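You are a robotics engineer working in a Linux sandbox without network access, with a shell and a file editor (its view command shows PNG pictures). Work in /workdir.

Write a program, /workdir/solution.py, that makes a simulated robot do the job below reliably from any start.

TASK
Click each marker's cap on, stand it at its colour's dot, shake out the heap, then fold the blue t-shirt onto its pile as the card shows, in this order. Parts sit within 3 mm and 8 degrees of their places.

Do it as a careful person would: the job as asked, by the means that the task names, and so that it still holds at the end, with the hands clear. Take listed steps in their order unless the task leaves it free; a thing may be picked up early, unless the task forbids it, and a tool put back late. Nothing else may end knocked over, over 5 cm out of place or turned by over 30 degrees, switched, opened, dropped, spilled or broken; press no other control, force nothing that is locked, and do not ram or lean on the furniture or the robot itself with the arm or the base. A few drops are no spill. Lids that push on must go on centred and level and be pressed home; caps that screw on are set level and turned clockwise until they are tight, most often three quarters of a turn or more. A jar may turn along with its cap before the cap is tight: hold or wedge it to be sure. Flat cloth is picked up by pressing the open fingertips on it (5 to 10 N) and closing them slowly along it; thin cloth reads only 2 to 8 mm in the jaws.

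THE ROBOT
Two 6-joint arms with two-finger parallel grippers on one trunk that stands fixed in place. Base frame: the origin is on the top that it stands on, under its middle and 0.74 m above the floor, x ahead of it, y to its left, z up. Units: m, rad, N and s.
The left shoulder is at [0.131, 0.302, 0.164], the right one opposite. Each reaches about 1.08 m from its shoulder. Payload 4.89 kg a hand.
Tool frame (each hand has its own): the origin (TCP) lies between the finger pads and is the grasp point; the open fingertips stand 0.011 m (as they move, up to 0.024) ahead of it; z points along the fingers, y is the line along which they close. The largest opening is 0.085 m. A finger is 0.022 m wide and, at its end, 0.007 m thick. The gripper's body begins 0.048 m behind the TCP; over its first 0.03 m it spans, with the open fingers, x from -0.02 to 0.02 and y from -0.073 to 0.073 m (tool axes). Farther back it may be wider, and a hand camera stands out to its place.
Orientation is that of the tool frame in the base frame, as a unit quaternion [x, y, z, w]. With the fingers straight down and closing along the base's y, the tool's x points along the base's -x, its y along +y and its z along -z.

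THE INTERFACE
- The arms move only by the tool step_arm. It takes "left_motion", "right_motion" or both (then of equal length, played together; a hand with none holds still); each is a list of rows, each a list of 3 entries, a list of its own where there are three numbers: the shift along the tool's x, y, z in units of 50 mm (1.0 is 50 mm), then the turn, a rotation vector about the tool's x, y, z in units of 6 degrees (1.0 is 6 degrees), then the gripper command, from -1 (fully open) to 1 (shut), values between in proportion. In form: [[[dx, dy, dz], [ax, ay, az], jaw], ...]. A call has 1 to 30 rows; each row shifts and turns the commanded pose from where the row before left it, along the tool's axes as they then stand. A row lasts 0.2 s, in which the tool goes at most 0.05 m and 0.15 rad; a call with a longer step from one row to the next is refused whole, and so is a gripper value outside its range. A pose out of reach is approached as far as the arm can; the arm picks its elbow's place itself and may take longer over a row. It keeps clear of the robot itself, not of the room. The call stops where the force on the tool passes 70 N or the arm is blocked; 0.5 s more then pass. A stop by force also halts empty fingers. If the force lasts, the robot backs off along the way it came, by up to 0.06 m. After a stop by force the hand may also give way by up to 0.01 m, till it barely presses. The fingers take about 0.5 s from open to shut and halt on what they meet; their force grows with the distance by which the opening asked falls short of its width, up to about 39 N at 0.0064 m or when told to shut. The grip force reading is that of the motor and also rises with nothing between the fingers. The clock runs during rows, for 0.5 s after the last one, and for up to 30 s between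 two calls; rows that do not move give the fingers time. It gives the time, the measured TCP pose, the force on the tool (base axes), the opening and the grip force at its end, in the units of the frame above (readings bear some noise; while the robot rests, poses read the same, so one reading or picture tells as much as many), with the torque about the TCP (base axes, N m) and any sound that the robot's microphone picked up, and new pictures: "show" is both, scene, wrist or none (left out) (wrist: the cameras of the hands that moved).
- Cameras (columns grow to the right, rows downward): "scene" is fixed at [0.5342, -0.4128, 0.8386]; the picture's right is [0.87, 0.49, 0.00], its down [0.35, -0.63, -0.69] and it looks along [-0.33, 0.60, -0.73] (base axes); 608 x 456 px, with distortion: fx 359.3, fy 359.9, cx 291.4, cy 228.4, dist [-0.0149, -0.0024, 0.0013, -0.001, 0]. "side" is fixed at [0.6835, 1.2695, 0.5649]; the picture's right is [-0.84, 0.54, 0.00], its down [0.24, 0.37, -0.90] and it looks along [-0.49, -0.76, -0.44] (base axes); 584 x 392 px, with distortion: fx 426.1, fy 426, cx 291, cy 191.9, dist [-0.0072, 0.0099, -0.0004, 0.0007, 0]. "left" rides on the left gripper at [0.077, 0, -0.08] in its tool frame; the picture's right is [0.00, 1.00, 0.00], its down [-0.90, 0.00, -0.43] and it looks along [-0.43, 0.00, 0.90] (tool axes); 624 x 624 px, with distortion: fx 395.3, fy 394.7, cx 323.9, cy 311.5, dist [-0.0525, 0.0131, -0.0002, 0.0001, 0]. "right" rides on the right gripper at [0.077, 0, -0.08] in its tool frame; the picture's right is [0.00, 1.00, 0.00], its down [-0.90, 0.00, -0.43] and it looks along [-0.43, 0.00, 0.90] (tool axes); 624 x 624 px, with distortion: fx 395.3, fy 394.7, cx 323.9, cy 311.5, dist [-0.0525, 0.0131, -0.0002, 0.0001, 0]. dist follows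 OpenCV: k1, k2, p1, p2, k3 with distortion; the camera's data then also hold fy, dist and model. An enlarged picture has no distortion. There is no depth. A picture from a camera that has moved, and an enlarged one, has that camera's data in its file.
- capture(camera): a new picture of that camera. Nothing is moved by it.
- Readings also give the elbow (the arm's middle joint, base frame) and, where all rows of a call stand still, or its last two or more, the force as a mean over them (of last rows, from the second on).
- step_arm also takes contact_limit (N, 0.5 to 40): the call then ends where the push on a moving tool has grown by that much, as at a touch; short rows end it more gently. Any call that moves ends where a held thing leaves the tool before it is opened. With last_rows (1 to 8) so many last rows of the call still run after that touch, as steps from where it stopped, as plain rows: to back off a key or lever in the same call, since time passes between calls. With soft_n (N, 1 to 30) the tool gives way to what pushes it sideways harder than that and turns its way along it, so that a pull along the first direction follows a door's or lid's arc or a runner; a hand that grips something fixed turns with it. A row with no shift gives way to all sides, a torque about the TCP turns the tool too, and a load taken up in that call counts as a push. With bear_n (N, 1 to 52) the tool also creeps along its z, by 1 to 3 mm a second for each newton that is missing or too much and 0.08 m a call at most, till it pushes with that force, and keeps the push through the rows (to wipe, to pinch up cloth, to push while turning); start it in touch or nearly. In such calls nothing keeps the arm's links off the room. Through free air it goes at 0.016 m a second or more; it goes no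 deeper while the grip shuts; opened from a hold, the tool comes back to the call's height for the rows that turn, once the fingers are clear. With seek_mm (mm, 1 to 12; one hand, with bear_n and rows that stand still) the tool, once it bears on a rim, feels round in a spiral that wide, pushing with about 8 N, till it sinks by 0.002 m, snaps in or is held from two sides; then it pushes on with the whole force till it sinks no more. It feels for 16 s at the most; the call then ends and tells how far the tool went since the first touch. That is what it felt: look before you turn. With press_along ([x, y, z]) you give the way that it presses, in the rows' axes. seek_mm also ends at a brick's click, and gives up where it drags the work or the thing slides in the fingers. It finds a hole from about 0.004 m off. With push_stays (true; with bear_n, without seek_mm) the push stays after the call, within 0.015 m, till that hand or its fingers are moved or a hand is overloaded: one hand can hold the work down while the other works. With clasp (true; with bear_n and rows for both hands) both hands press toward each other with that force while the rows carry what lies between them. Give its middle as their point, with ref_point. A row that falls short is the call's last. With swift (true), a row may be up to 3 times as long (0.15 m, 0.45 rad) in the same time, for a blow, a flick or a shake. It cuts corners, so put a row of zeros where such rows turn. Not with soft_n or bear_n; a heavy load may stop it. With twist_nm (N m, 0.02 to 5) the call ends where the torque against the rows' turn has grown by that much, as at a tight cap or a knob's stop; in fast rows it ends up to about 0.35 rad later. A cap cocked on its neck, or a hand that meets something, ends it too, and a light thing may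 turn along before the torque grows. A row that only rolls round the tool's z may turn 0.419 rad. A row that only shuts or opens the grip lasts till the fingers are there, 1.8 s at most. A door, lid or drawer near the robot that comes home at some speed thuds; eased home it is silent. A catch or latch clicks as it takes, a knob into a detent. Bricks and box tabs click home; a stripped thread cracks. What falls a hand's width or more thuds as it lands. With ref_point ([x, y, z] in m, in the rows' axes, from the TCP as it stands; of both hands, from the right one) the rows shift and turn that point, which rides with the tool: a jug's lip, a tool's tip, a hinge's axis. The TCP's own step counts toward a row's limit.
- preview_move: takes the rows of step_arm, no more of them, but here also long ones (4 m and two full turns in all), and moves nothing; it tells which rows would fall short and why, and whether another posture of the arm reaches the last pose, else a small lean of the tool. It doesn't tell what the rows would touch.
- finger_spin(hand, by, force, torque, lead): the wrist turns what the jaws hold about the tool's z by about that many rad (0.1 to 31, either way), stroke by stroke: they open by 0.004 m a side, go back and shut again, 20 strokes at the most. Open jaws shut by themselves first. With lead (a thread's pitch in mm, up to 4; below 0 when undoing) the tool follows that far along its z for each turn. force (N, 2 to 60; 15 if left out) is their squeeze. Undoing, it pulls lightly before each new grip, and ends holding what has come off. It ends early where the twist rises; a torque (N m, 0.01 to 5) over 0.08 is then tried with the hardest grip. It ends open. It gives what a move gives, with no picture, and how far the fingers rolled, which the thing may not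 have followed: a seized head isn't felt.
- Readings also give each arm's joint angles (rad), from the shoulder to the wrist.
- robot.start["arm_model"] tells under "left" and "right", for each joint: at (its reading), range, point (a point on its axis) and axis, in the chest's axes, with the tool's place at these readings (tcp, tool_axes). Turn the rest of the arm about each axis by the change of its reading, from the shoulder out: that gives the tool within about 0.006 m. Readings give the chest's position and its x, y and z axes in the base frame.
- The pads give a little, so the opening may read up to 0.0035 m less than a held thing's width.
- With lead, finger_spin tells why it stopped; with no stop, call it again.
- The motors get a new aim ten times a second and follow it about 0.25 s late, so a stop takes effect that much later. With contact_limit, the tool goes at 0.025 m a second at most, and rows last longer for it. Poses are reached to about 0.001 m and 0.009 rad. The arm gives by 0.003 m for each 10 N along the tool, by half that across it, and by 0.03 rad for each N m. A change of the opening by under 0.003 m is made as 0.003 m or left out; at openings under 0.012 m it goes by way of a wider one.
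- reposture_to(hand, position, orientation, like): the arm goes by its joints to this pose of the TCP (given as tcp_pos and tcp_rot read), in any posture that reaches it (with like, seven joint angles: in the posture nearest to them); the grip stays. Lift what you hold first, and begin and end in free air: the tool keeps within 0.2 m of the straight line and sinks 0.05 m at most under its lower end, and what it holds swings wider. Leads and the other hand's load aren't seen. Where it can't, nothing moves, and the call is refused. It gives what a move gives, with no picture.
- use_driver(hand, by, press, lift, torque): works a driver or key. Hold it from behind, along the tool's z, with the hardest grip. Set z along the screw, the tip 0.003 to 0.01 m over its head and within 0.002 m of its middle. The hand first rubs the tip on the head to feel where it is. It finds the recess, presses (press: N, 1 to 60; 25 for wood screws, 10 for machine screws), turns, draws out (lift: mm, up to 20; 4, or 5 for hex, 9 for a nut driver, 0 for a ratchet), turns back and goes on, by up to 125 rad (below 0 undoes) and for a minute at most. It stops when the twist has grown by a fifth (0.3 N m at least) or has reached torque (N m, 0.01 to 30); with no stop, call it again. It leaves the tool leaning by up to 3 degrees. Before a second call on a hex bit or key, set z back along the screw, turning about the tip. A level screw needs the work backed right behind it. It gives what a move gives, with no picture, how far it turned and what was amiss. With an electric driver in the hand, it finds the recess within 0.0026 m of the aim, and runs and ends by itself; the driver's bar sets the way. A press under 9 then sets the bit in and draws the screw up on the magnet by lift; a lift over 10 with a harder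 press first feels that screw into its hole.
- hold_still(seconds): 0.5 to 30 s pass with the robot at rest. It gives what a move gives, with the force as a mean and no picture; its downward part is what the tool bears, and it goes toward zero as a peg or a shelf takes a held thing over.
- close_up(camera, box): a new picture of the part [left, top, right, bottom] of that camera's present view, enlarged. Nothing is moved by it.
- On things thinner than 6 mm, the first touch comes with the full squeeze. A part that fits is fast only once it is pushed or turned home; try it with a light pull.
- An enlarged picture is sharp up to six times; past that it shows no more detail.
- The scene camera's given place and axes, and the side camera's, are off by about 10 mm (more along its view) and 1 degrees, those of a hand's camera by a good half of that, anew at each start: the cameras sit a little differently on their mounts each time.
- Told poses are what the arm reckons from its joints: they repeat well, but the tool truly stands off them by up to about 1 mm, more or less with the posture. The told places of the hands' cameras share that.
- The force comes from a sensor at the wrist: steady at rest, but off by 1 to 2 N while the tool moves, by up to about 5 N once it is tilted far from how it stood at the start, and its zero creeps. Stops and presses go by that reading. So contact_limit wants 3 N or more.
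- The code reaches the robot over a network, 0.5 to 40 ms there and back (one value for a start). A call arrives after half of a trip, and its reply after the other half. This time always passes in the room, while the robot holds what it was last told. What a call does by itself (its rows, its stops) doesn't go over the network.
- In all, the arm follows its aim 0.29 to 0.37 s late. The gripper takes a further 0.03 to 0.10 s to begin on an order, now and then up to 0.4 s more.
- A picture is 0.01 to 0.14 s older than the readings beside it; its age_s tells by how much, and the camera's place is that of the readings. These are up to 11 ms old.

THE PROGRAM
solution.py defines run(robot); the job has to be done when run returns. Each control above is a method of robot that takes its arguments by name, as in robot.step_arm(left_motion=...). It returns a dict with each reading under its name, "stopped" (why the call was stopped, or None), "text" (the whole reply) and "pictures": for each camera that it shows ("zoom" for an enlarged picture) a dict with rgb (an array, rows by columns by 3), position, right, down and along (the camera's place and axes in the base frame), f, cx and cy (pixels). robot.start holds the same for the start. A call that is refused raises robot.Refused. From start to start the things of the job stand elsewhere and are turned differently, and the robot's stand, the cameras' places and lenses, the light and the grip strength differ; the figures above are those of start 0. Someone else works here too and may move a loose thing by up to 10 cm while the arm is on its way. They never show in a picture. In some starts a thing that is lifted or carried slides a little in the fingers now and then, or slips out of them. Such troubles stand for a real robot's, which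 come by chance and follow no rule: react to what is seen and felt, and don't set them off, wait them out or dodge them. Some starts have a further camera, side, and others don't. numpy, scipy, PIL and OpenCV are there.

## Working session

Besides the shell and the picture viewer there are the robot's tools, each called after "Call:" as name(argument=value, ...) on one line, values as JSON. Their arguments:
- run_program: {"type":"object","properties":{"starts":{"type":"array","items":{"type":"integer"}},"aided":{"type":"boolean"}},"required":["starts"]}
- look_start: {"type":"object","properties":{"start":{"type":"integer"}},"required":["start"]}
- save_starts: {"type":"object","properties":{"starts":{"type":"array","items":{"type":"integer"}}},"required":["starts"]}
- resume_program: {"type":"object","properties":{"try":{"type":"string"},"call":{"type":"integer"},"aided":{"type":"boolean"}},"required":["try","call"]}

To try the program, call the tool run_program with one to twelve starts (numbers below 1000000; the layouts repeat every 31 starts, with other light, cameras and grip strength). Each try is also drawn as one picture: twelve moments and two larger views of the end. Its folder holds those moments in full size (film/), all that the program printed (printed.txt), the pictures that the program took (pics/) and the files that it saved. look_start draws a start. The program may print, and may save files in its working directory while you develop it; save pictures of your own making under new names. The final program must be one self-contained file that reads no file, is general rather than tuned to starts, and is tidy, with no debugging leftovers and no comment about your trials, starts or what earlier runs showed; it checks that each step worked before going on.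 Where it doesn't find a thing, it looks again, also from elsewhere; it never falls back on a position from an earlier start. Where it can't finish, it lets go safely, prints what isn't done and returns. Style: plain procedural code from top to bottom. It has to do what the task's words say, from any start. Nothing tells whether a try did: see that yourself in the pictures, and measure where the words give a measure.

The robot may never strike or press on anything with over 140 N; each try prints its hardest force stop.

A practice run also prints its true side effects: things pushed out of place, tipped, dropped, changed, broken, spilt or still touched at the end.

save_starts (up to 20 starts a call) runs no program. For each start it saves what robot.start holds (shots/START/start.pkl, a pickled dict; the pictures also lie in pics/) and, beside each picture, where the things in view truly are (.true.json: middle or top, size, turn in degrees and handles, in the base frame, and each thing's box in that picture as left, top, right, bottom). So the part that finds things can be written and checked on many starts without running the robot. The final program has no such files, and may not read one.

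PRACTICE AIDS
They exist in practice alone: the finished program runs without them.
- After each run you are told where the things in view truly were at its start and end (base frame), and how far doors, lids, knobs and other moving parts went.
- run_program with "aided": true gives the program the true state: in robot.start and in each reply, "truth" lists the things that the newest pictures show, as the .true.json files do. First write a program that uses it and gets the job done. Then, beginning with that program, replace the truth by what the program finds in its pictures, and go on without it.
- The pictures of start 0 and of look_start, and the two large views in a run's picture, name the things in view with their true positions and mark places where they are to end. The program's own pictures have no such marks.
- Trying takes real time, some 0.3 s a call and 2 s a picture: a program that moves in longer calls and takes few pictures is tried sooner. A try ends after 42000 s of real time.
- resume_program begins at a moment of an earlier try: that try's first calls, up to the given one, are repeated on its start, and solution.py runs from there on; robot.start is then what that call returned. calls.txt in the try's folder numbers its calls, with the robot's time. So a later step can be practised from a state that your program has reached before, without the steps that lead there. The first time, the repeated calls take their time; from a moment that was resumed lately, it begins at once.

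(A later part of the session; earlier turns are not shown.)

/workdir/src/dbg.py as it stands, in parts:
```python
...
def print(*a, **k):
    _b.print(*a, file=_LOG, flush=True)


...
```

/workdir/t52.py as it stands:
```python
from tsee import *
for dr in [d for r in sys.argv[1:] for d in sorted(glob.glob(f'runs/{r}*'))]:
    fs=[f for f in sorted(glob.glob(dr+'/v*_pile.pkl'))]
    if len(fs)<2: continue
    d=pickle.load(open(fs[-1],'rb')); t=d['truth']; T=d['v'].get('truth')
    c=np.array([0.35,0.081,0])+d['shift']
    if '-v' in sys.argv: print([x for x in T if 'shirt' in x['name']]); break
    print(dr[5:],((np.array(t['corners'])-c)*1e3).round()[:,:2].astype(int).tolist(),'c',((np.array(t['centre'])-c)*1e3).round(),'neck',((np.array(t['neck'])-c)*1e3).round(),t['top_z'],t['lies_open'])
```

```bash
cd /workdir && python all2.py 073 && python t52.py 073 072 && python lg2.py 073
```

```text
073_start12 [[115, -105], [105, 111], [-105, 105], [-110, -103]] c [10.  0. 63.] neck [-110.   -6.   56.] 0.087 0.3
073_start13 [[101, -101], [113, 105], [-103, 111], [-107, -99]] c [12.  1. 64.] neck [-97.  -7.  57.] 0.089 0.27
073_start27 [[98, -55], [54, 143], [-146, 92], [-118, -100]] c [-27.  24.  59.] neck [-134.   12.   36.] 0.083 0.27
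073_start29 [[136, -70], [98, 103], [-98, 99], [-106, -103]] c [41. 16. 69.] neck [-5. 74. 80.] 0.111 0.27
073_start3 [[118, -107], [127, 93], [-106, 100], [-108, -83]] c [26. -5. 65.] neck [-86. -11.  65.] 0.09 0.28
073_start30 [[121, -100], [114, 102], [-110, 93], [-105, -107]] c [17. -8. 63.] neck [-103.  -17.   59.] 0.088 0.28
073_start4 [[116, -83], [110, 112], [-115, 97], [-101, -101]] c [11. 10. 63.] neck [-100.   33.   58.] 0.089 0.27
== 073_start0 Pl0=44@426 Pr15=23@461 L0.44/0.48 
  <0.00u 88:1.00 130:0.65> Pr30=16,l15=21@513 
  <0.76d 314:0.71 251:0.73> Pl0=21@555 Pr-15=21@588 L0.60/0.59 
  <0.00u 13:0.48 3:0.97> Pl15=39@648 Pr-1=23@677 L0.59/0.60 !STUCK the shirt isnt folded [fold_shirt] 696.6!
== 073_start10 !STUCK the fingers met something on their way down [click_cap, pick] 60.0! Pl0=60@520 Pr15=20@557 L0.46/0.48 
  <0.00u 91:1.00 130:0.59> Pr15=24,l-30=15@608 
  <0.77d 102:0.78 100:0.84> S31,2 S34,0 
  <0.80d 103:0.89 98:0.97> S18,1 S12,0 
  <0.80d 103:0.92 99:1.00> Pr30=20,l15=20@725 
  <0.00u 109:0.79 257:0.73> Pr31=20,l15=41@764 
  <0.83d 105:0.98 103:0.83> S16,9 S9,2 !STUCK the shirt isnt folded [fold_shirt] 816.7!
== 073_start12 !STUCK there is no room to look [add_view, lookout] 63.7! Pl-1=53@514 Pr15=19@552 L0.44/0.48 
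  <0.00u 91:1.00 133:0.63> Pr16=25,l15=43@601 
  <0.95d 100:1.00 101:1.00> Pr15=28,l45=15@636 chk[0.91 0.99 -0.005 0.016] Pr0=25,l15=47@663 chk[0.84 1.00 -0.002 0.015] Pr1=19,l15=28@695 Pr1=59,l15=28@706 neck[-0.003  0.008] Pl0=53,r-14=81@764 H75/84/68/67(9,0) !on pile [-0.119  0.12  -0.116  0.121] [-0.01  -0.003]!
== 073_start13 !STUCK a cap or marker isnt in the fingers [click_cap, pick, check_hold] 64.1! Pl0=64@491 Pr15=23@525 L0.45/0.49 
  <0.00u 91:0.92 58:0.67> Pr45=20,l-30=17@586 
  <0.98d 99:0.63 96:0.95> Pr15=43,l58=20@628 chk[0.66 0.82 -0.004 0.065] Pr0=23,l0=43@660 chk[0.83 0.93 -0.002 0.035] Pr0=32,l15=49@702 neck[-0.01  0.  ] Pl0=81,r-15=75@761 H77/90/64/61(19,30) !on pile [-0.115  0.117 -0.105  0.114] [-0.009  0.009]!
== 073_start17 Pl0=61@500 Pr15=41@540 !STUCK the shirt slipped out of the fingers [shake_out, follow]! 
  <0.00d 139:0.59 335:0.52> Pl0=24@600 Pr0=20@635 L0.53/0.51 
  <0.00d 75:0.71 14:0.62> Pr16=20,l15=20@693 
  <0.00d 312:0.92 329:0.49> Pl0=17@732 Pr0=20@764 L0.52/0.52 !STUCK the shirt isnt folded [fold_shirt] 786.8!
== 073_start22 !STUCK a cap or marker is no longer where it was [click_cap, move_into_the_open, pick] 177.9! Pl0=48@530 Pr15=28@571 !STUCK the shirt slipped out of the fingers [shake_out, follow]! !STUCK the arms have no room for a move with the shirt [put_shirt_down, plan, plan] 587.5! !STUCK the shirt isnt found [next_step, any_hold, find_heap]! !STUCK the shirt isnt found [next_step, any_hold, find_heap]! !STUCK the shirt isnt found [next_step, any_hold, find_heap]! !STUCK the shirt isnt found [next_step, any_hold, find_heap]! !STUCK the shirt isnt found [next_step, any_hold, find_heap]! !STUCK the shirt isnt found [next_step, any_hold, find_heap]! !STUCK the shirt isnt folded [fold_shirt] 796.1!
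== 073_start25 !STUCK an arm fell short of its goal [click_cap, move_into_the_open, pick, go, play] 282.1! !STUCK an arm fell short of its goal [step_aside, travel, play] 283.1! Pl0=59@540 Pr15=16@576 L0.39/0.46 
  <0.00u 113:0.57 125:0.43> Pl0=23@638 Pr-30=29@669 L0.60/0.56 
  <0.00d 312:0.54 185:0.60> Pl15=29@725 Pr0=16@752 L0.49/0.47 
  <0.00d 183:0.63 220:0.76> Pl0=23@808 Pr-15=20@842 L0.45/0.46 !STUCK the shirt isnt folded [fold_shirt] 863.3!
== 073_start27 !STUCK a cap or marker isnt in the fingers [click_cap, pick, check_hold] 58.0! Pl0=59@506 Pr15=23@542 L0.46/0.47 
  <0.00u 91:0.84 130:0.59> Pr30=26,l-31=20@594 
  <0.80d 102:0.90 102:0.94> S16,2 
  <0.83d 102:0.90 102:0.94> S13,2 
  <0.87d 102:0.90 102:0.94> Pr30=23,l45=20@680 chk[0.66 0.91 -0.005 0.022] Pr15=33,l-15=20@713 chk[0.76 0.97 -0.001 0.016] Pr17=59,l16=26@754 neck[-0.    -0.014] Pl0=76,r-14=76@817 H74/102/54/69(0,13) H75/84/57/71(106,73) !on pile [-0.109  0.151 -0.097  0.141] [-0.048  0.036]! !STUCK the shirts front and collar dont show as they should [fold, check_pile]! !STUCK the shirt isnt folded [fold_shirt] 881.5!
== 073_start29 Pl0=43@467 Pr15=23@501 L0.45/0.50 
  <0.00u 96:1.00 231:0.46> Pr30=29,l15=20@556 
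  <0.89d 96:0.98 97:0.88> Pr15=23,l45=20@595 chk[0.75 0.95 -0.003 0.021] Pr-15=32,l-15=29@626 chk[0.79 1.00 -0.002 0.013] Pr31=43,l0=23@670 Pr31=43,l0=49@681 neck[-0.02   0.009] Pl-1=84,r-14=67@740 H73/112/52/57(14,158) H72/120/52/59(198,54) H73/108/52/56(0,66) !on pile [-0.16   0.121 -0.102  0.117] False! !STUCK the shirts front and collar dont show as they should [fold, check_pile]! !STUCK the shirt isnt folded [fold_shirt] 821.4!
== 073_start3 !STUCK a cap or marker is no longer where it was [click_cap, move_into_the_open, pick] 175.2! !STUCK a cap or marker is no longer where it was [click_cap, move_into_the_open, pick] 309.5! Pl0=32@559 Pr15=23@596 L0.45/0.48 
  <0.00u 94:1.00 132:0.62> Pr15=64,l15=17@645 
  <0.92d 98:1.00 101:0.97> Pr15=23,l45=12@684 Pr15=23,l45=20@695 chk[0.88 0.96 -0.003 0.019] Pr15=35,l-15=43@725 chk[0.73 0.95 -0.005 0.022] Pr15=29,l15=41@761 neck[-0.014  0.002] Pl0=64,r-14=67@816 H79/110/70/77(197,13) H79/99/70/76(189,132) H79/110/71/66(197,15) !on pile [-0.13   0.109 -0.115  0.107] [ 0.011 -0.008]! !STUCK the shirt doesnt lie neatly on the pile [fold, check_pile]! !STUCK the shirt isnt folded [fold_shirt] 893.8!
== 073_start30 !STUCK stopped in row 22 (right hand): the held thing left the tool [click_cap, move_into_the_open, lay_down, travel, play] 286.4! Pl0=69@510 Pr15=24@544 L0.45/0.49 
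  <0.00u 90:0.92 234:0.46> Pr30=15,l15=21@598 
  <0.91d 103:0.87 103:0.97> Pr30=24,l30=15@639 chk[0.79 0.96 -0.011 0.021] Pr15=24,l-15=33@667 chk[0.90 0.97 -0.002 0.017] Pr30=69,l15=33@710 neck[-0.011  0.009] Pl0=84,r-14=69@768 H73/96/61/58(195,158) H73/95/61/59(193,159) H72/95/61/59(195,158) !on pile [-0.122  0.123 -0.121  0.102] [-0.002 -0.011]!
== 073_start4 !STUCK a cap or marker is no longer where it was [click_cap, move_into_the_open, pick] 183.6! !STUCK a cap or marker isnt in the fingers [click_cap, pick, check_hold] 253.5! Pl0=0@590 Pl0=20@597 Pr15=24@634 L0.47/0.52 
  <0.00u 94:0.83 134:0.59> Pr31=24,l15=65@692 
  <0.93d 99:0.92 101:0.95> Pr30=20,l45=24@726 chk[0.67 0.75 -0.009 0.029] !STUCK a sides fold isnt straight [fold, fold_side]! 
  <0.54d 98:0.95 248:0.70> Pr15=24,l15=27@766 
  <0.00u 106:0.83 255:0.70> Pr30=27,l15=61@807 
  <0.88d 104:0.98 103:0.94> Pr30=20,l45=27@844 chk[0.61 0.83 -0.005 0.029] Pr15=24,l-15=31@871 chk[0.84 0.96 -0.005 0.020] Pr17=71,l16=68@909 neck[-0.    -0.024] Pl-1=85,r-15=68@970 H75/104/66/62(130,0) H74/106/64/61(131,0) H74/124/65/62(194,18) !on pile [-0.116  0.124 -0.104  0.116] [-0.008  0.034]! !STUCK the shirts front and collar dont show as they should [fold, check_pile]! !STUCK the shirt isnt folded [fold_shirt] 1049.4!
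```

View /workdir/tmp/a.png

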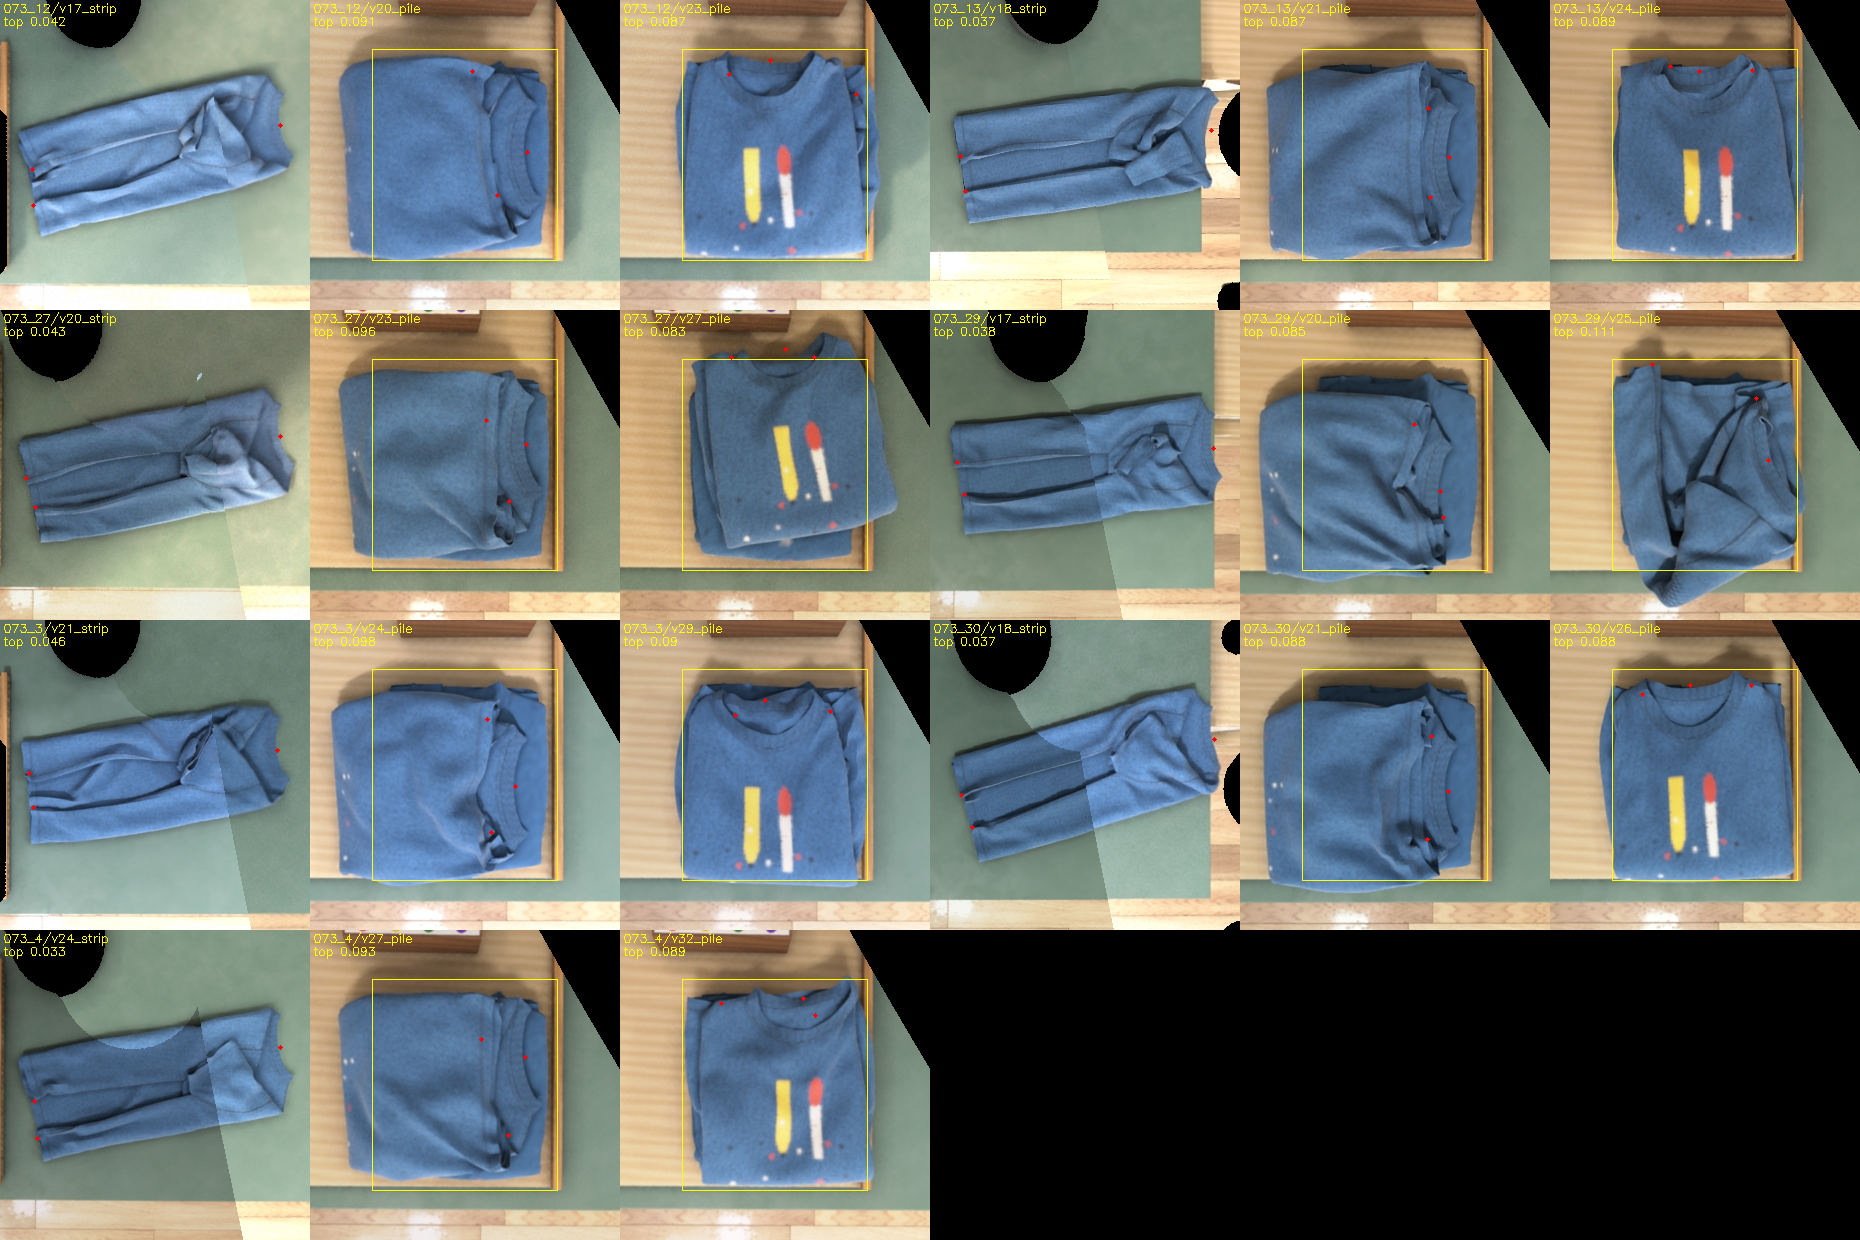

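```bash
cd /workdir && ONLY=flat W=8 python all.py 074 && python - <<'E'
import cv2
a=cv2.imread('/workdir/tmp/a.png'); print(a.shape); cv2.imwrite('/workdir/tmp/a.png',cv2.resize(a,None,fx=0.8,fy=0.8,interpolation=cv2.INTER_AREA))
E
python lg2.py 074; grep -h variant runs/074_start0/log.txt
```

```text
(1860, 2480, 3)
== 074_start0 Pl0=64@51 Pr15=21@88 L0.45/0.47 
  <0.00u 87:1.00 101:0.60> Pr30=39,l0=53@154 
  <0.73d 97:0.84 101:0.93> Pr-15=23,l15=44@195 
  <0.00u 105:0.93 96:0.74> Pr15=21,l15=44@239 
  <0.93d 104:0.93 104:0.90> Pr15=39,l15=28@278 
  <0.00u 105:0.95 104:0.82> Pl15=21@309 Pr0=21@341 L0.53/0.52 
  <0.00u 95:0.86 131:0.57>
== 074_start1 Pl0=56@52 Pr15=15@87 L0.45/0.46 
  <0.00u 90:0.98 94:0.57> Pr30=20,l0=28@138 
  <0.65d 97:0.88 104:0.80> Pr15=24,l15=48@179 
  <0.00u 106:0.99 95:0.69> Pr15=32,l15=32@218 
  <0.79d 99:0.99 101:0.86> Pr15=24,l15=24@252 
  <0.00u 105:0.96 101:0.45> Pl15=28@287 Pr0=24@320 L0.53/0.53 
  <0.00u 91:0.67 66:0.60>
== 074_start10 Pl0=36@49 Pr15=20@87 L0.46/0.48 
  <0.00u 88:1.00 83:0.52> Pr15=20,l-30=20@138 
  <0.92d 102:0.88 102:0.90> Pr30=32,l14=41@178 
  <0.00u 108:0.93 95:0.80> Pr30=20,l15=15@210 
  <0.90d 104:1.00 101:0.89> Pr31=20,l15=43@248 
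  <0.00u 108:1.00 106:0.89> Pl0=24@281 Pr30=24@307 L0.53/0.52 
  <0.00u 98:0.71 133:0.57>
== 074_start13 Pl0=64@52 Pr15=23@88 L0.45/0.47 
  <0.00u 89:0.95 75:0.54> Pr-30=29,l15=17@140 
  <0.97d 94:0.76 94:0.93> Pr-15=20,l15=49@185 
  <0.00u 111:0.77 100:0.65> Pr15=20,l15=43@228 
  <0.68d 110:0.58 98:0.52> !STUCK an arm cant reach the shirt [spread, pinch, plan] 255.7! 
  <0.68d 110:0.58 98:0.51> Pl30=29@285 Pr0=17@320 L0.56/0.56 
  <0.48d 102:0.45 129:0.53>
== 074_start2 Pl-1=48@51 Pr15=19@87 L0.45/0.46 
  <0.00u 93:1.00 100:0.36> Pr15=30,l15=19@130 
  <0.93d 99:0.96 100:0.92> Pr-15=33,l15=22@165 
  <0.00u 106:1.00 106:0.92> Pr15=52,l15=22@206 
  <0.76d 100:0.92 101:0.99> Pr15=30,l15=44@244 
  <0.00u 104:0.92 104:0.89> Pl30=33@283 Pr15=41@324 L0.57/0.57 
  <0.00u 90:1.00 86:0.43>
== 074_start29 Pl0=49@51 Pr15=23@86 L0.45/0.47 
  <0.00u 94:0.77 86:0.59> Pr30=23,l15=17@132 
  <0.98d 99:0.90 99:0.99> Pr-15=23,l15=43@177 
  <0.00u 106:0.93 99:0.60> Pr-15=20,l15=20@221 
  <0.96d 101:0.87 100:0.92> Pr-15=41,l15=43@265 
  <0.00u 106:0.87 99:0.64> Pl15=23@307 Pr-16=20@336 L0.52/0.55 
  <0.00u 86:0.55 86:0.53>
== 074_start3 Pl0=35@45 Pr15=41@86 L0.45/0.46 
  <0.00u 94:0.93 86:0.55> Pr15=32,l15=17@128 
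  <0.63d 92:0.87 100:0.77> Pr15=23,l15=23@165 
  <0.00u 109:0.98 100:0.63> Pr30=32,l15=43@205 
  <0.92d 103:1.00 104:0.93> Pr31=23,l15=41@246 
  <0.00u 108:0.64 105:0.77> Pl15=32@284 Pr0=23@318 L0.55/0.53 
  <0.00u 93:1.00 130:0.54>
== 074_start4 Pl0=0@44 Pl0=17@50 Pr15=20@89 L0.47/0.49 
  <0.00u 93:0.61 76:0.57> Pr31=27,l15=24@141 
  <0.78d 99:0.88 98:0.89> Pr15=24,l15=54@180 
  <0.00u 108:1.00 96:0.72> Pr30=20,l15=17@214 
  <0.95d 103:1.00 102:0.93> Pr30=27,l15=24@248 
  <0.00u 104:1.00 104:0.80> Pl0=20@280 Pr30=24@307 L0.57/0.54 
  <0.00u 93:0.96 80:0.51>
== 074_start5 Pl0=37@48 Pr15=15@85 L0.43/0.46 
  <0.00u 90:1.00 95:0.58> Pr31=19,l15=19@131 
  <0.79d 103:0.86 101:0.77> Pr15=31,l15=40@174 
  <0.00u 107:0.94 100:0.63> Pr15=25,l15=15@208 
  <0.96d 100:0.93 98:0.95> Pr-15=25,l15=40@247 
  <0.00u 108:0.88 86:0.64> Pl15=28@293 Pr0=19@326 L0.56/0.55 
  <0.00u 88:0.61 67:0.54>
== 074_start6 Pl0=29@47 Pr15=26@84 L0.44/0.46 
  <0.00u 97:0.90 84:0.55> Pr30=29,l15=19@132 
  <0.60d 93:0.92 100:0.80> Pr15=26,l15=32@170 
  <0.00u 114:0.57 103:0.54> !STUCK the shirts corner isnt where it should be [spread, hem_hold, corner_at] 198.2! 
  <0.00u 114:0.60 103:0.52> !STUCK the shirts corner isnt where it should be [spread, hem_hold, corner_at] 213.2! 
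  <0.00u 114:0.61 102:0.48> Pl30=19@240 Pr-15=19@268 L0.56/0.56 
  <0.00u 95:0.60 79:0.45>
== 074_start8 Pl-1=48@48 Pr15=23@86 L0.47/0.48 
  <0.00u 94:0.99 90:0.50> Pr31=28,l0=21@138 
  <0.71d 101:0.86 100:0.73> Pr15=23,l15=23@173 
  <0.00u 109:0.95 100:0.60> Pr30=32,l14=44@211 
  <0.96d 105:1.00 106:0.92> Pr30=21,l15=32@244 
  <0.00u 105:0.96 106:0.88> Pl0=28@276 Pr0=23@304 L0.53/0.54 
  <0.00u 95:0.87 84:0.45>
== 074_start9 Pl0=25@43 Pr15=21@80 L0.46/0.49 
  <0.00u 88:1.00 86:0.49> Pr15=55,l-30=21@135 
  <0.91d 102:0.95 103:0.92> Pr30=25,l15=25@173 
  <0.00u 106:1.00 106:0.86> Pr30=29,l15=21@207 
  <0.65d 103:0.75 103:0.77> Pr31=21,l15=21@243 
  <0.00u 107:0.99 105:0.70> Pl15=25@277 Pr15=21@303 L0.57/0.55 
  <0.00u 93:0.84 82:0.52>
variant 0.075 0 0.3607662436756546
variant 0.02 0 0.3712565970558112
variant -0.03 0 0.373
variant 0 0.05 0.3700408202167126
```

View /workdir/tmp/a.png

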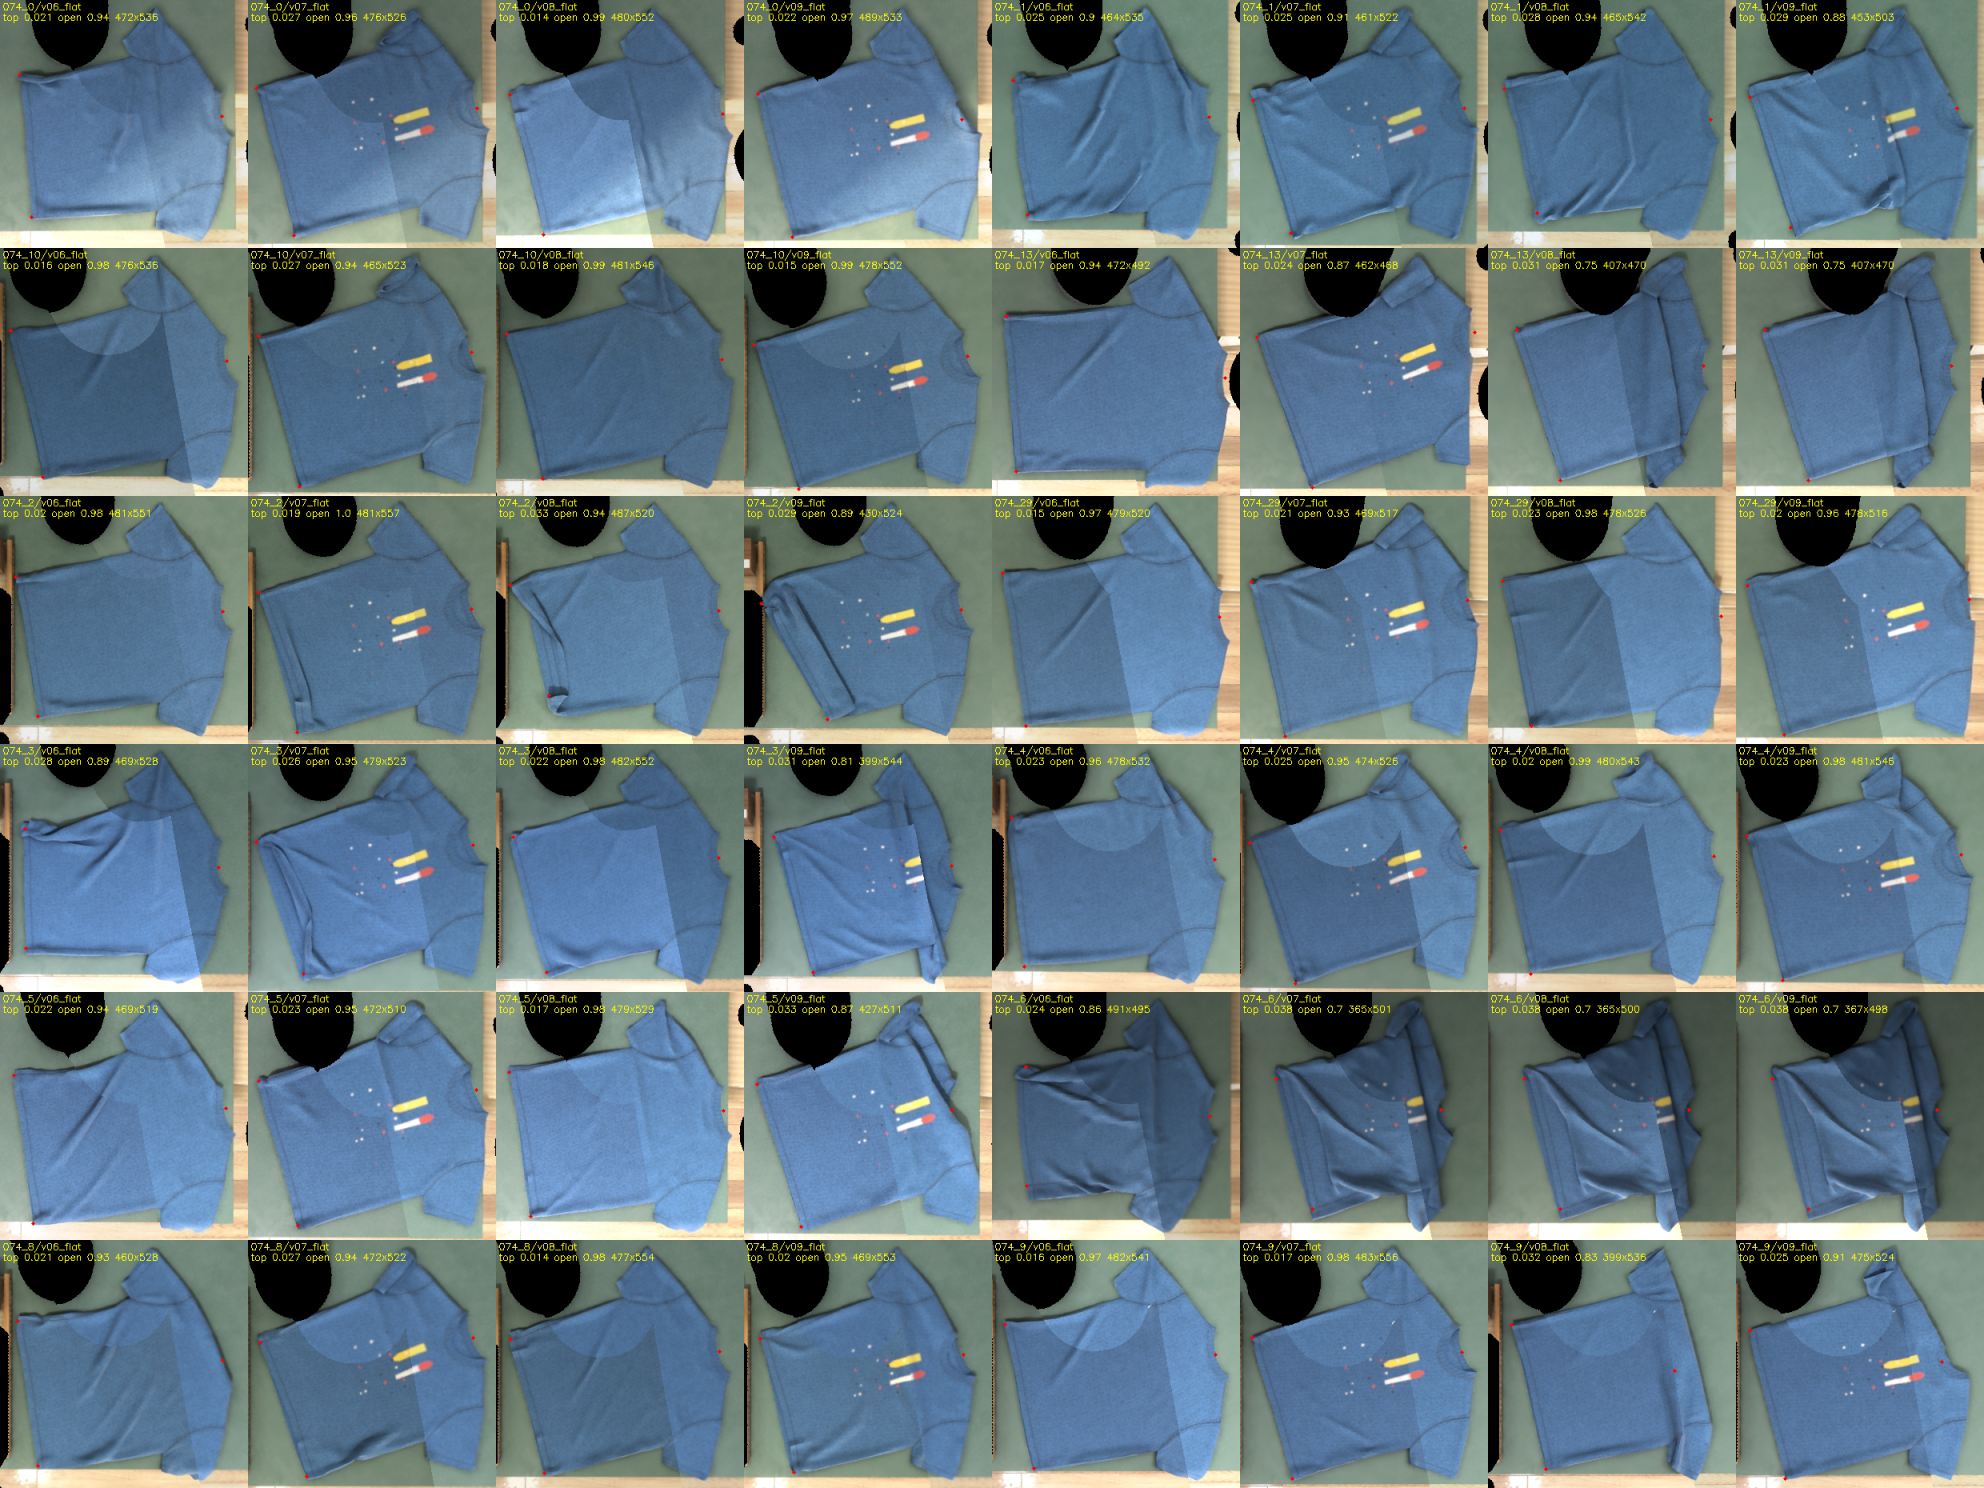

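```bash
cd /workdir && python lg2.py 070 071 072 | sed -E 's/ [0-9]+:[0-9.]+ [0-9]+:[0-9.]+>/>/; s/P[lr][^ ]*@//g' | tr -d '\n' | sed 's/==/\n==/g' | cut -c1-420
```

```text
== 070_start1 53 89 L0.45/0.42   <0.00d> 146 173 L0.59/0.57   <0.00d> 222 254 L0.53/0.50   <0.00u> 307 339 L0.42/0.40
== 070_start11 49 81 L0.46/0.49   <0.00u> 122   <0.73d> 160   <0.00u> 195   <0.87d> S10,3 S10,3   <0.93d> 269 chk[0.86 1.00 -0.005 0.014] 297 chk[0.78 0.95 -0.005 0.017] 339 neck[-0.001  0.002] 395 H76/105/65/65(192,142) H75/94/64/63(199,0) H75/92/65/63(10,155) !on pile [-0.12   0.118 -0.12   0.114] [-0.005  0.001]!
== 070_start16 51 89 L0.45/0.50   <0.00u> 150   <0.83d> S9,7   <0.85d>   <0.86d> 217 chk[0.78 0.97 -0.012 0.020] 250 chk[0.91 0.96 -0.003 0.016] 292 neck[-0.006  0.002] 349 H75/124/68/67(112,0) H74/90/66/64(27,0) H72/84/64/62(0,113) !on pile [-0.115  0.117 -0.113  0.117] [-0.006  0.001]!
== 070_start19 47 82 L0.47/0.48   <0.00u> 137   <0.65d> S1,13 S8,21   <0.87d> 223 !failed lay an arm fell short of its goal! chk[0.73 0.87 -0.016 0.035] 253 chk[0.85 0.99 -0.014 0.015] 294 310 321 !STUCK an arm fell short of its goal [fold, fold_hem, follow, go, play]!
== 070_start2 53 91 L0.45/0.49   <0.00u> 136   <0.91d> 176 183 191 !STUCK the fingers didnt get hold of the shirt [fold, fold_side, pinch]!   <0.94d> 211 223 237 chk[0.64 0.92 -0.007 0.022] 269 chk[0.61 0.88 -0.002 0.024] 307 neck[-0.008 -0.008] 365 H75/86/67/62(18,158) !on pile [-0.118  0.113 -0.105  0.129] [-0.009  0.005]! !STUCK the shirt doesnt lie neatly on the pile [fold, check_pile]!
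== 070_start21 51 86 L0.41/0.49   <0.00u> 149   <0.62d> S11,12 S14,12   <0.94d> 223 chk[0.57 0.88 -0.005 0.030] 253 chk[0.58 0.83 -0.005 0.022] 291 303 neck[-0.01   0.002] 365 H75/110/65/63(193,9) H75/110/65/61(196,5) H75/121/65/60(175,0) !on pile [-0.117  0.112 -0.111  0.119] [-0.003 -0.001]!
== 070_start22 48 93 L0.46/0.49   <0.00u> 151   <0.91d> 191 chk[0.66 0.78 -0.009 0.056] !STUCK a sides fold isnt straight [fold, fold_side]!   <0.51d> 236   <0.00u> 273 306 L0.51/0.51
== 070_start23 41 78 L0.46/0.47   <0.00u> 136   <0.89d> 172 chk[0.82 0.98 -0.009 0.017] 205 chk[0.90 0.97 -0.004 0.016] 243 neck[-0.003 -0.003] 298 H70/111/61/56(196,0) H70/112/61/56(197,15) H69/105/61/56(119,158) !on pile [-0.116  0.117 -0.121  0.125] [-0.005  0.007]!
== 070_start24 54 90 L0.45/0.48   <0.00u> 137   <0.75d> 176   <0.00u> 211   <0.69d> 250   <0.00u> 294   <0.66d> 334 370 L0.61/0.58
== 070_start25 54 94 L0.44/0.46   <0.00u> 152   <0.75d> S5,26 S10,16   <0.93d> 240 chk[0.78 0.94 -0.008 0.035] 273 chk[0.56 0.90 -0.003 0.019] 313 neck[-0.007  0.001] 374 H76/117/66/67(113,0) H75/111/65/67(198,7) H75/87/63/66(37,49) !on pile [-0.114  0.118 -0.106  0.114] [-0.005  0.008]!
== 070_start6 46 76 L0.43/0.44   <0.00d> 125 159 L0.50/0.52   <0.00u> 217 244 L0.55/0.57   <0.00u> 293 325 331 L0.53/0.53
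== 070_start8 47 83 L0.47/0.48   <0.00u> 138   <0.85d> S10,11   <0.84d> S5,11 S9,9   <0.92d> 242 249 256 !STUCK the fingers didnt get hold of the shirt [fold, fold_side, pinch]!   <0.90d> 281   <0.00u> 318
== 071_start14 
== 071_start15 !STUCK a cap or marker isnt in the fingers [click_cap, pick, check_hold] 60.9! !STUCK the red cap doesnt click on [click_cap] 180.5! !STUCK the yellow cap doesnt click on [click_cap] 305.4! !STUCK the right arm finds no free way [add_view, travel] 543.9! !STUCK the right arm finds no free way [add_view, travel] 543.9! !STUCK there is no room to look [add_view, lookout] 566.8! !STUCK a cap or marker is 
== 071_start16 
== 071_start21 !STUCK the red cap doesnt click on [click_cap] 171.1! !STUCK the red cap doesnt click on [click_cap] 281.3!
== 071_start23 !STUCK stopped in row 3 (right hand): the held thing left the tool [click_cap, step_aside, travel, play] 249.5! !STUCK the purple cap doesnt click on [click_cap] 422.5!
== 071_start25 !STUCK the purple cap cant be reached [click_cap, move_into_the_open, drag_out] 321.4! !STUCK the purple cap cant be reached [click_cap, move_into_the_open, drag_out] 353.6! !STUCK the purple cap cant be reached [click_cap, move_into_the_open, drag_out] 387.2! !STUCK the purple cap cant be reached [click_cap, move_into_the_open, drag_out] 418.4! !STUCK the purple cap cant be reached [click_cap, move_in
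== 071_start28 !STUCK a cap or marker is no longer where it was [click_cap, move_into_the_open, pick] 294.0! !STUCK the fingers met something on their way down [click_cap, move_into_the_open, pick] 340.0! !STUCK a cap or marker is no longer where it was [click_cap, move_into_the_open, pick] 383.2! !STUCK a cap or marker is no longer where it was [stand, pick] 521.2!
== 071_start29 !STUCK a cap or marker is no longer where it was [click_cap, move_into_the_open, pick] 344.6! !STUCK the fingers met something on their way down [click_cap, move_into_the_open, pick] 387.1!
== 071_start3 !STUCK a cap or marker is no longer where it was [click_cap, move_into_the_open, pick] 178.5! !STUCK stopped in row 7 (right hand): the held thing left the tool [click_cap, push_together, travel, play] 358.2! !STUCK the right arm finds no free way [stand, travel] 487.4! !STUCK the right arm finds no free way [stand, travel] 620.3! !STUCK the right arm finds no free way [stand, travel] 667.8!
== 071_start5 !STUCK a cap or marker is no longer where it was [stand, pick] 418.3!
== 071_start8 
== 071_start9 
== 072_start15 
== 072_start21 
== 072_start23 !STUCK stopped in row 22 (right hand): the held thing left the tool [click_cap, step_aside, travel, play] 145.9! !STUCK stopped in row 4 (right hand): the held thing left the tool [click_cap, move_into_the_open, pick, go, play] 253.5! !STUCK there is no room to look [add_view, lookout] 287.4!
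== 072_start25 !STUCK a cap or marker isnt in the fingers [click_cap, pick, check_hold] 60.3! !STUCK an arm fell short of its goal [click_cap, move_into_the_open, pick, go, play] 255.5! !STUCK the right arm finds no free way [step_aside, travel] 255.5! !STUCK the right arm finds no free way [lay_down, travel] 260.3! !STUCK the right arm finds no free way [lay_down, travel] 260.3! !STUCK the right arm finds no free wa
== 072_start28 !STUCK the green cap doesnt click on [click_cap] 245.0! !STUCK the green cap doesnt click on [click_cap] 364.7!
== 072_start29 
== 072_start5 !STUCK the green cap doesnt click on [click_cap] 175.3!
== 072_start8 
```

```bash
cd /workdir && for d in runs/070* runs/073*; do grep -hE "^(collar|sides|neck off)" $d/log.txt | sed -E 's/np.float64//g; s/([0-9]\.[0-9]{3})[0-9]+/\1/g' | tr '\n' ' ' | sed "s|^|$d |; s|\$|\n|"; done; diff <(sed -n '/^def fold_hem/,/^def pat_down/p' src/shirt_v3.py) <(sed -n '/^def fold_hem/,/^def pat_down/p' src/shirt.py) | head -5; diff <(sed -n '/^def fold_side/,/^def pat_down/p' runs/070_start11/solution.py) <(sed -n '/^def fold_side/,/^def pat_down/p' src/shirt.py)
```

```text
runs/070_start11 collar ((0.470), (-0.013)) 91.507 0.002 ((0.472), (-0.015)) sides [(-0.094), (0.095)] neck off [-0.001  0.002] 95.178 0.448 -0.001 {'right': (-0.086), 'left': (0.093)} 
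runs/070_start16 collar ((0.469), (-0.009)) 95.023 0.002 ((0.468), (-0.011)) sides [(-0.101), (0.094)] neck off [-0.006  0.002] 94.773 0.447 -0.003 {'right': (-0.081), 'left': (0.087)} 
runs/070_start2 collar ((0.465), (-0.018)) 97.080 0.002 ((0.466), (-0.019)) sides [(-0.086), (0.100)] neck off [-0.008 -0.008] 94.653 0.443 0.001 {'right': (-0.085), 'left': (0.079)} 
runs/070_start21 collar ((0.469), (-0.006)) 95.468 0.001 ((0.472), (-0.006)) sides [(-0.101), (0.091)] neck off [-0.01   0.002] 95.021 0.447 0.001 {'right': (-0.080), 'left': (0.074)} 
runs/070_start23 collar ((0.469), (-0.021)) 95.397 0.002 ((0.469), (-0.019)) sides [(-0.085), (0.103)] neck off [-0.003 -0.003] 95.082 0.447 -0.001 {'right': (-0.088), 'left': (0.087)} 
runs/070_start25 collar ((0.468), (-0.027)) 97.101 0.002 ((0.468), (-0.029)) sides [(-0.097), (0.093)] neck off [-0.007  0.001] 97.000 0.447 0.001 {'right': (-0.075), 'left': (0.084)} 
runs/073_start12 collar ((0.470), (-0.019)) 91.101 0.002 ((0.471), (-0.018)) sides [(-0.099), (0.088)] neck off [-0.003  0.008] 96.346 0.449 -0.001 {'right': (-0.081), 'left': (0.090)} 
runs/073_start13 collar ((0.472), (-0.009)) 97.060 0.003 ((0.471), (-0.009)) sides [(-0.093), (0.100)] neck off [-0.01  0.  ] 93.881 0.450 0.001 {'right': (-0.086), 'left': (0.089)} 
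runs/073_start27 collar ((0.462), (-0.030)) 95.101 0.002 ((0.463), (-0.032)) sides [(-0.091), (0.103)] neck off [-0.    -0.014] 96.386 0.441 0.000 {'right': (-0.078), 'left': (0.079)} 
runs/073_start29 collar ((0.470), (0.025)) 87.468 0.001 ((0.468), (0.025)) sides [(-0.101), (0.097)] neck off [-0.02   0.009] 90.372 0.448 0.001 {'right': (-0.086), 'left': (0.084)} 
runs/073_start3 collar ((0.479), (0.005)) 92.971 0.002 ((0.478), (0.005)) sides [(-0.094), (0.099)] neck off [-0.014  0.002] 92.003 0.457 -0.004 {'right': (-0.085), 'left': (0.082)} 
runs/073_start30 collar ((0.475), (0.013)) 91.023 0.001 ((0.473), (0.013)) sides [(-0.107), (0.090)] neck off [-0.011  0.009] 92.308 0.453 -0.002 {'right': (-0.083), 'left': (0.087)} 
runs/073_start4 collar ((0.468), (-0.039)) 95.080 0.002 ((0.470), (-0.043)) sides [(-0.077), (0.116)] neck off [-0.    -0.024] 95.822 0.447 0.002 {'right': (-0.079), 'left': (0.089)} 
36c36
<     turn, end = (pile[2] - math.pi - lie[2]) / DEG, PILE_HALF[0] - NECK + GRIP_LINE
---
>     turn, end = (pile[2] - math.pi - lie[2]) / DEG, 0.066
40,41c40,41
```

```bash
cd /workdir && python all2.py 070 && python t52.py 070 069
```

```text
070_start11 [[115, -102], [116, 93], [-108, 103], [-104, -108]] c [14. -6. 63.] neck [-103.    0.   58.] 0.091 0.28
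070_start16 [[108, -97], [109, 106], [-109, 106], [-105, -114]] c [10.  3. 63.] neck [-102.  -10.   61.] 0.088 0.28
070_start2 [[112, -98], [108, 102], [-108, 102], [-111, -96]] c [11.  4. 62.] neck [-96.   5.  56.] 0.09 0.29
070_start21 [[120, -94], [103, 108], [-110, 98], [-97, -105]] c [15.  4. 63.] neck [-96. -12.  54.] 0.098 0.28
070_start23 [[107, 107], [-110, 103], [-110, -107], [107, -95]] c [11.  1. 62.] neck [-105.   -0.   58.] 0.089 0.29
070_start25 [[113, -89], [100, 119], [-121, 83], [-106, -100]] c [12.  7. 64.] neck [-98.  -6.  67.] 0.088 0.28
069_start0 [[114, -97], [124, 104], [-105, 102], [-98, -110]] c [25.  1. 63.] neck [-90.   6.  57.] 0.093 0.28
069_start15 [[106, 115], [-108, 99], [-106, -93], [104, -86]] c [10.  3. 63.] neck [-109.    7.   58.] 0.095 0.28
069_start5 [[115, -99], [123, 105], [-112, 101], [-102, -108]] c [21.  2. 63.] neck [-91.   9.  56.] 0.088 0.28
069_start7 [[105, -109], [95, 94], [-100, 97], [-110, -102]] c [  6. -10.  65.] neck [-112.   -5.   60.] 0.106 0.27
```

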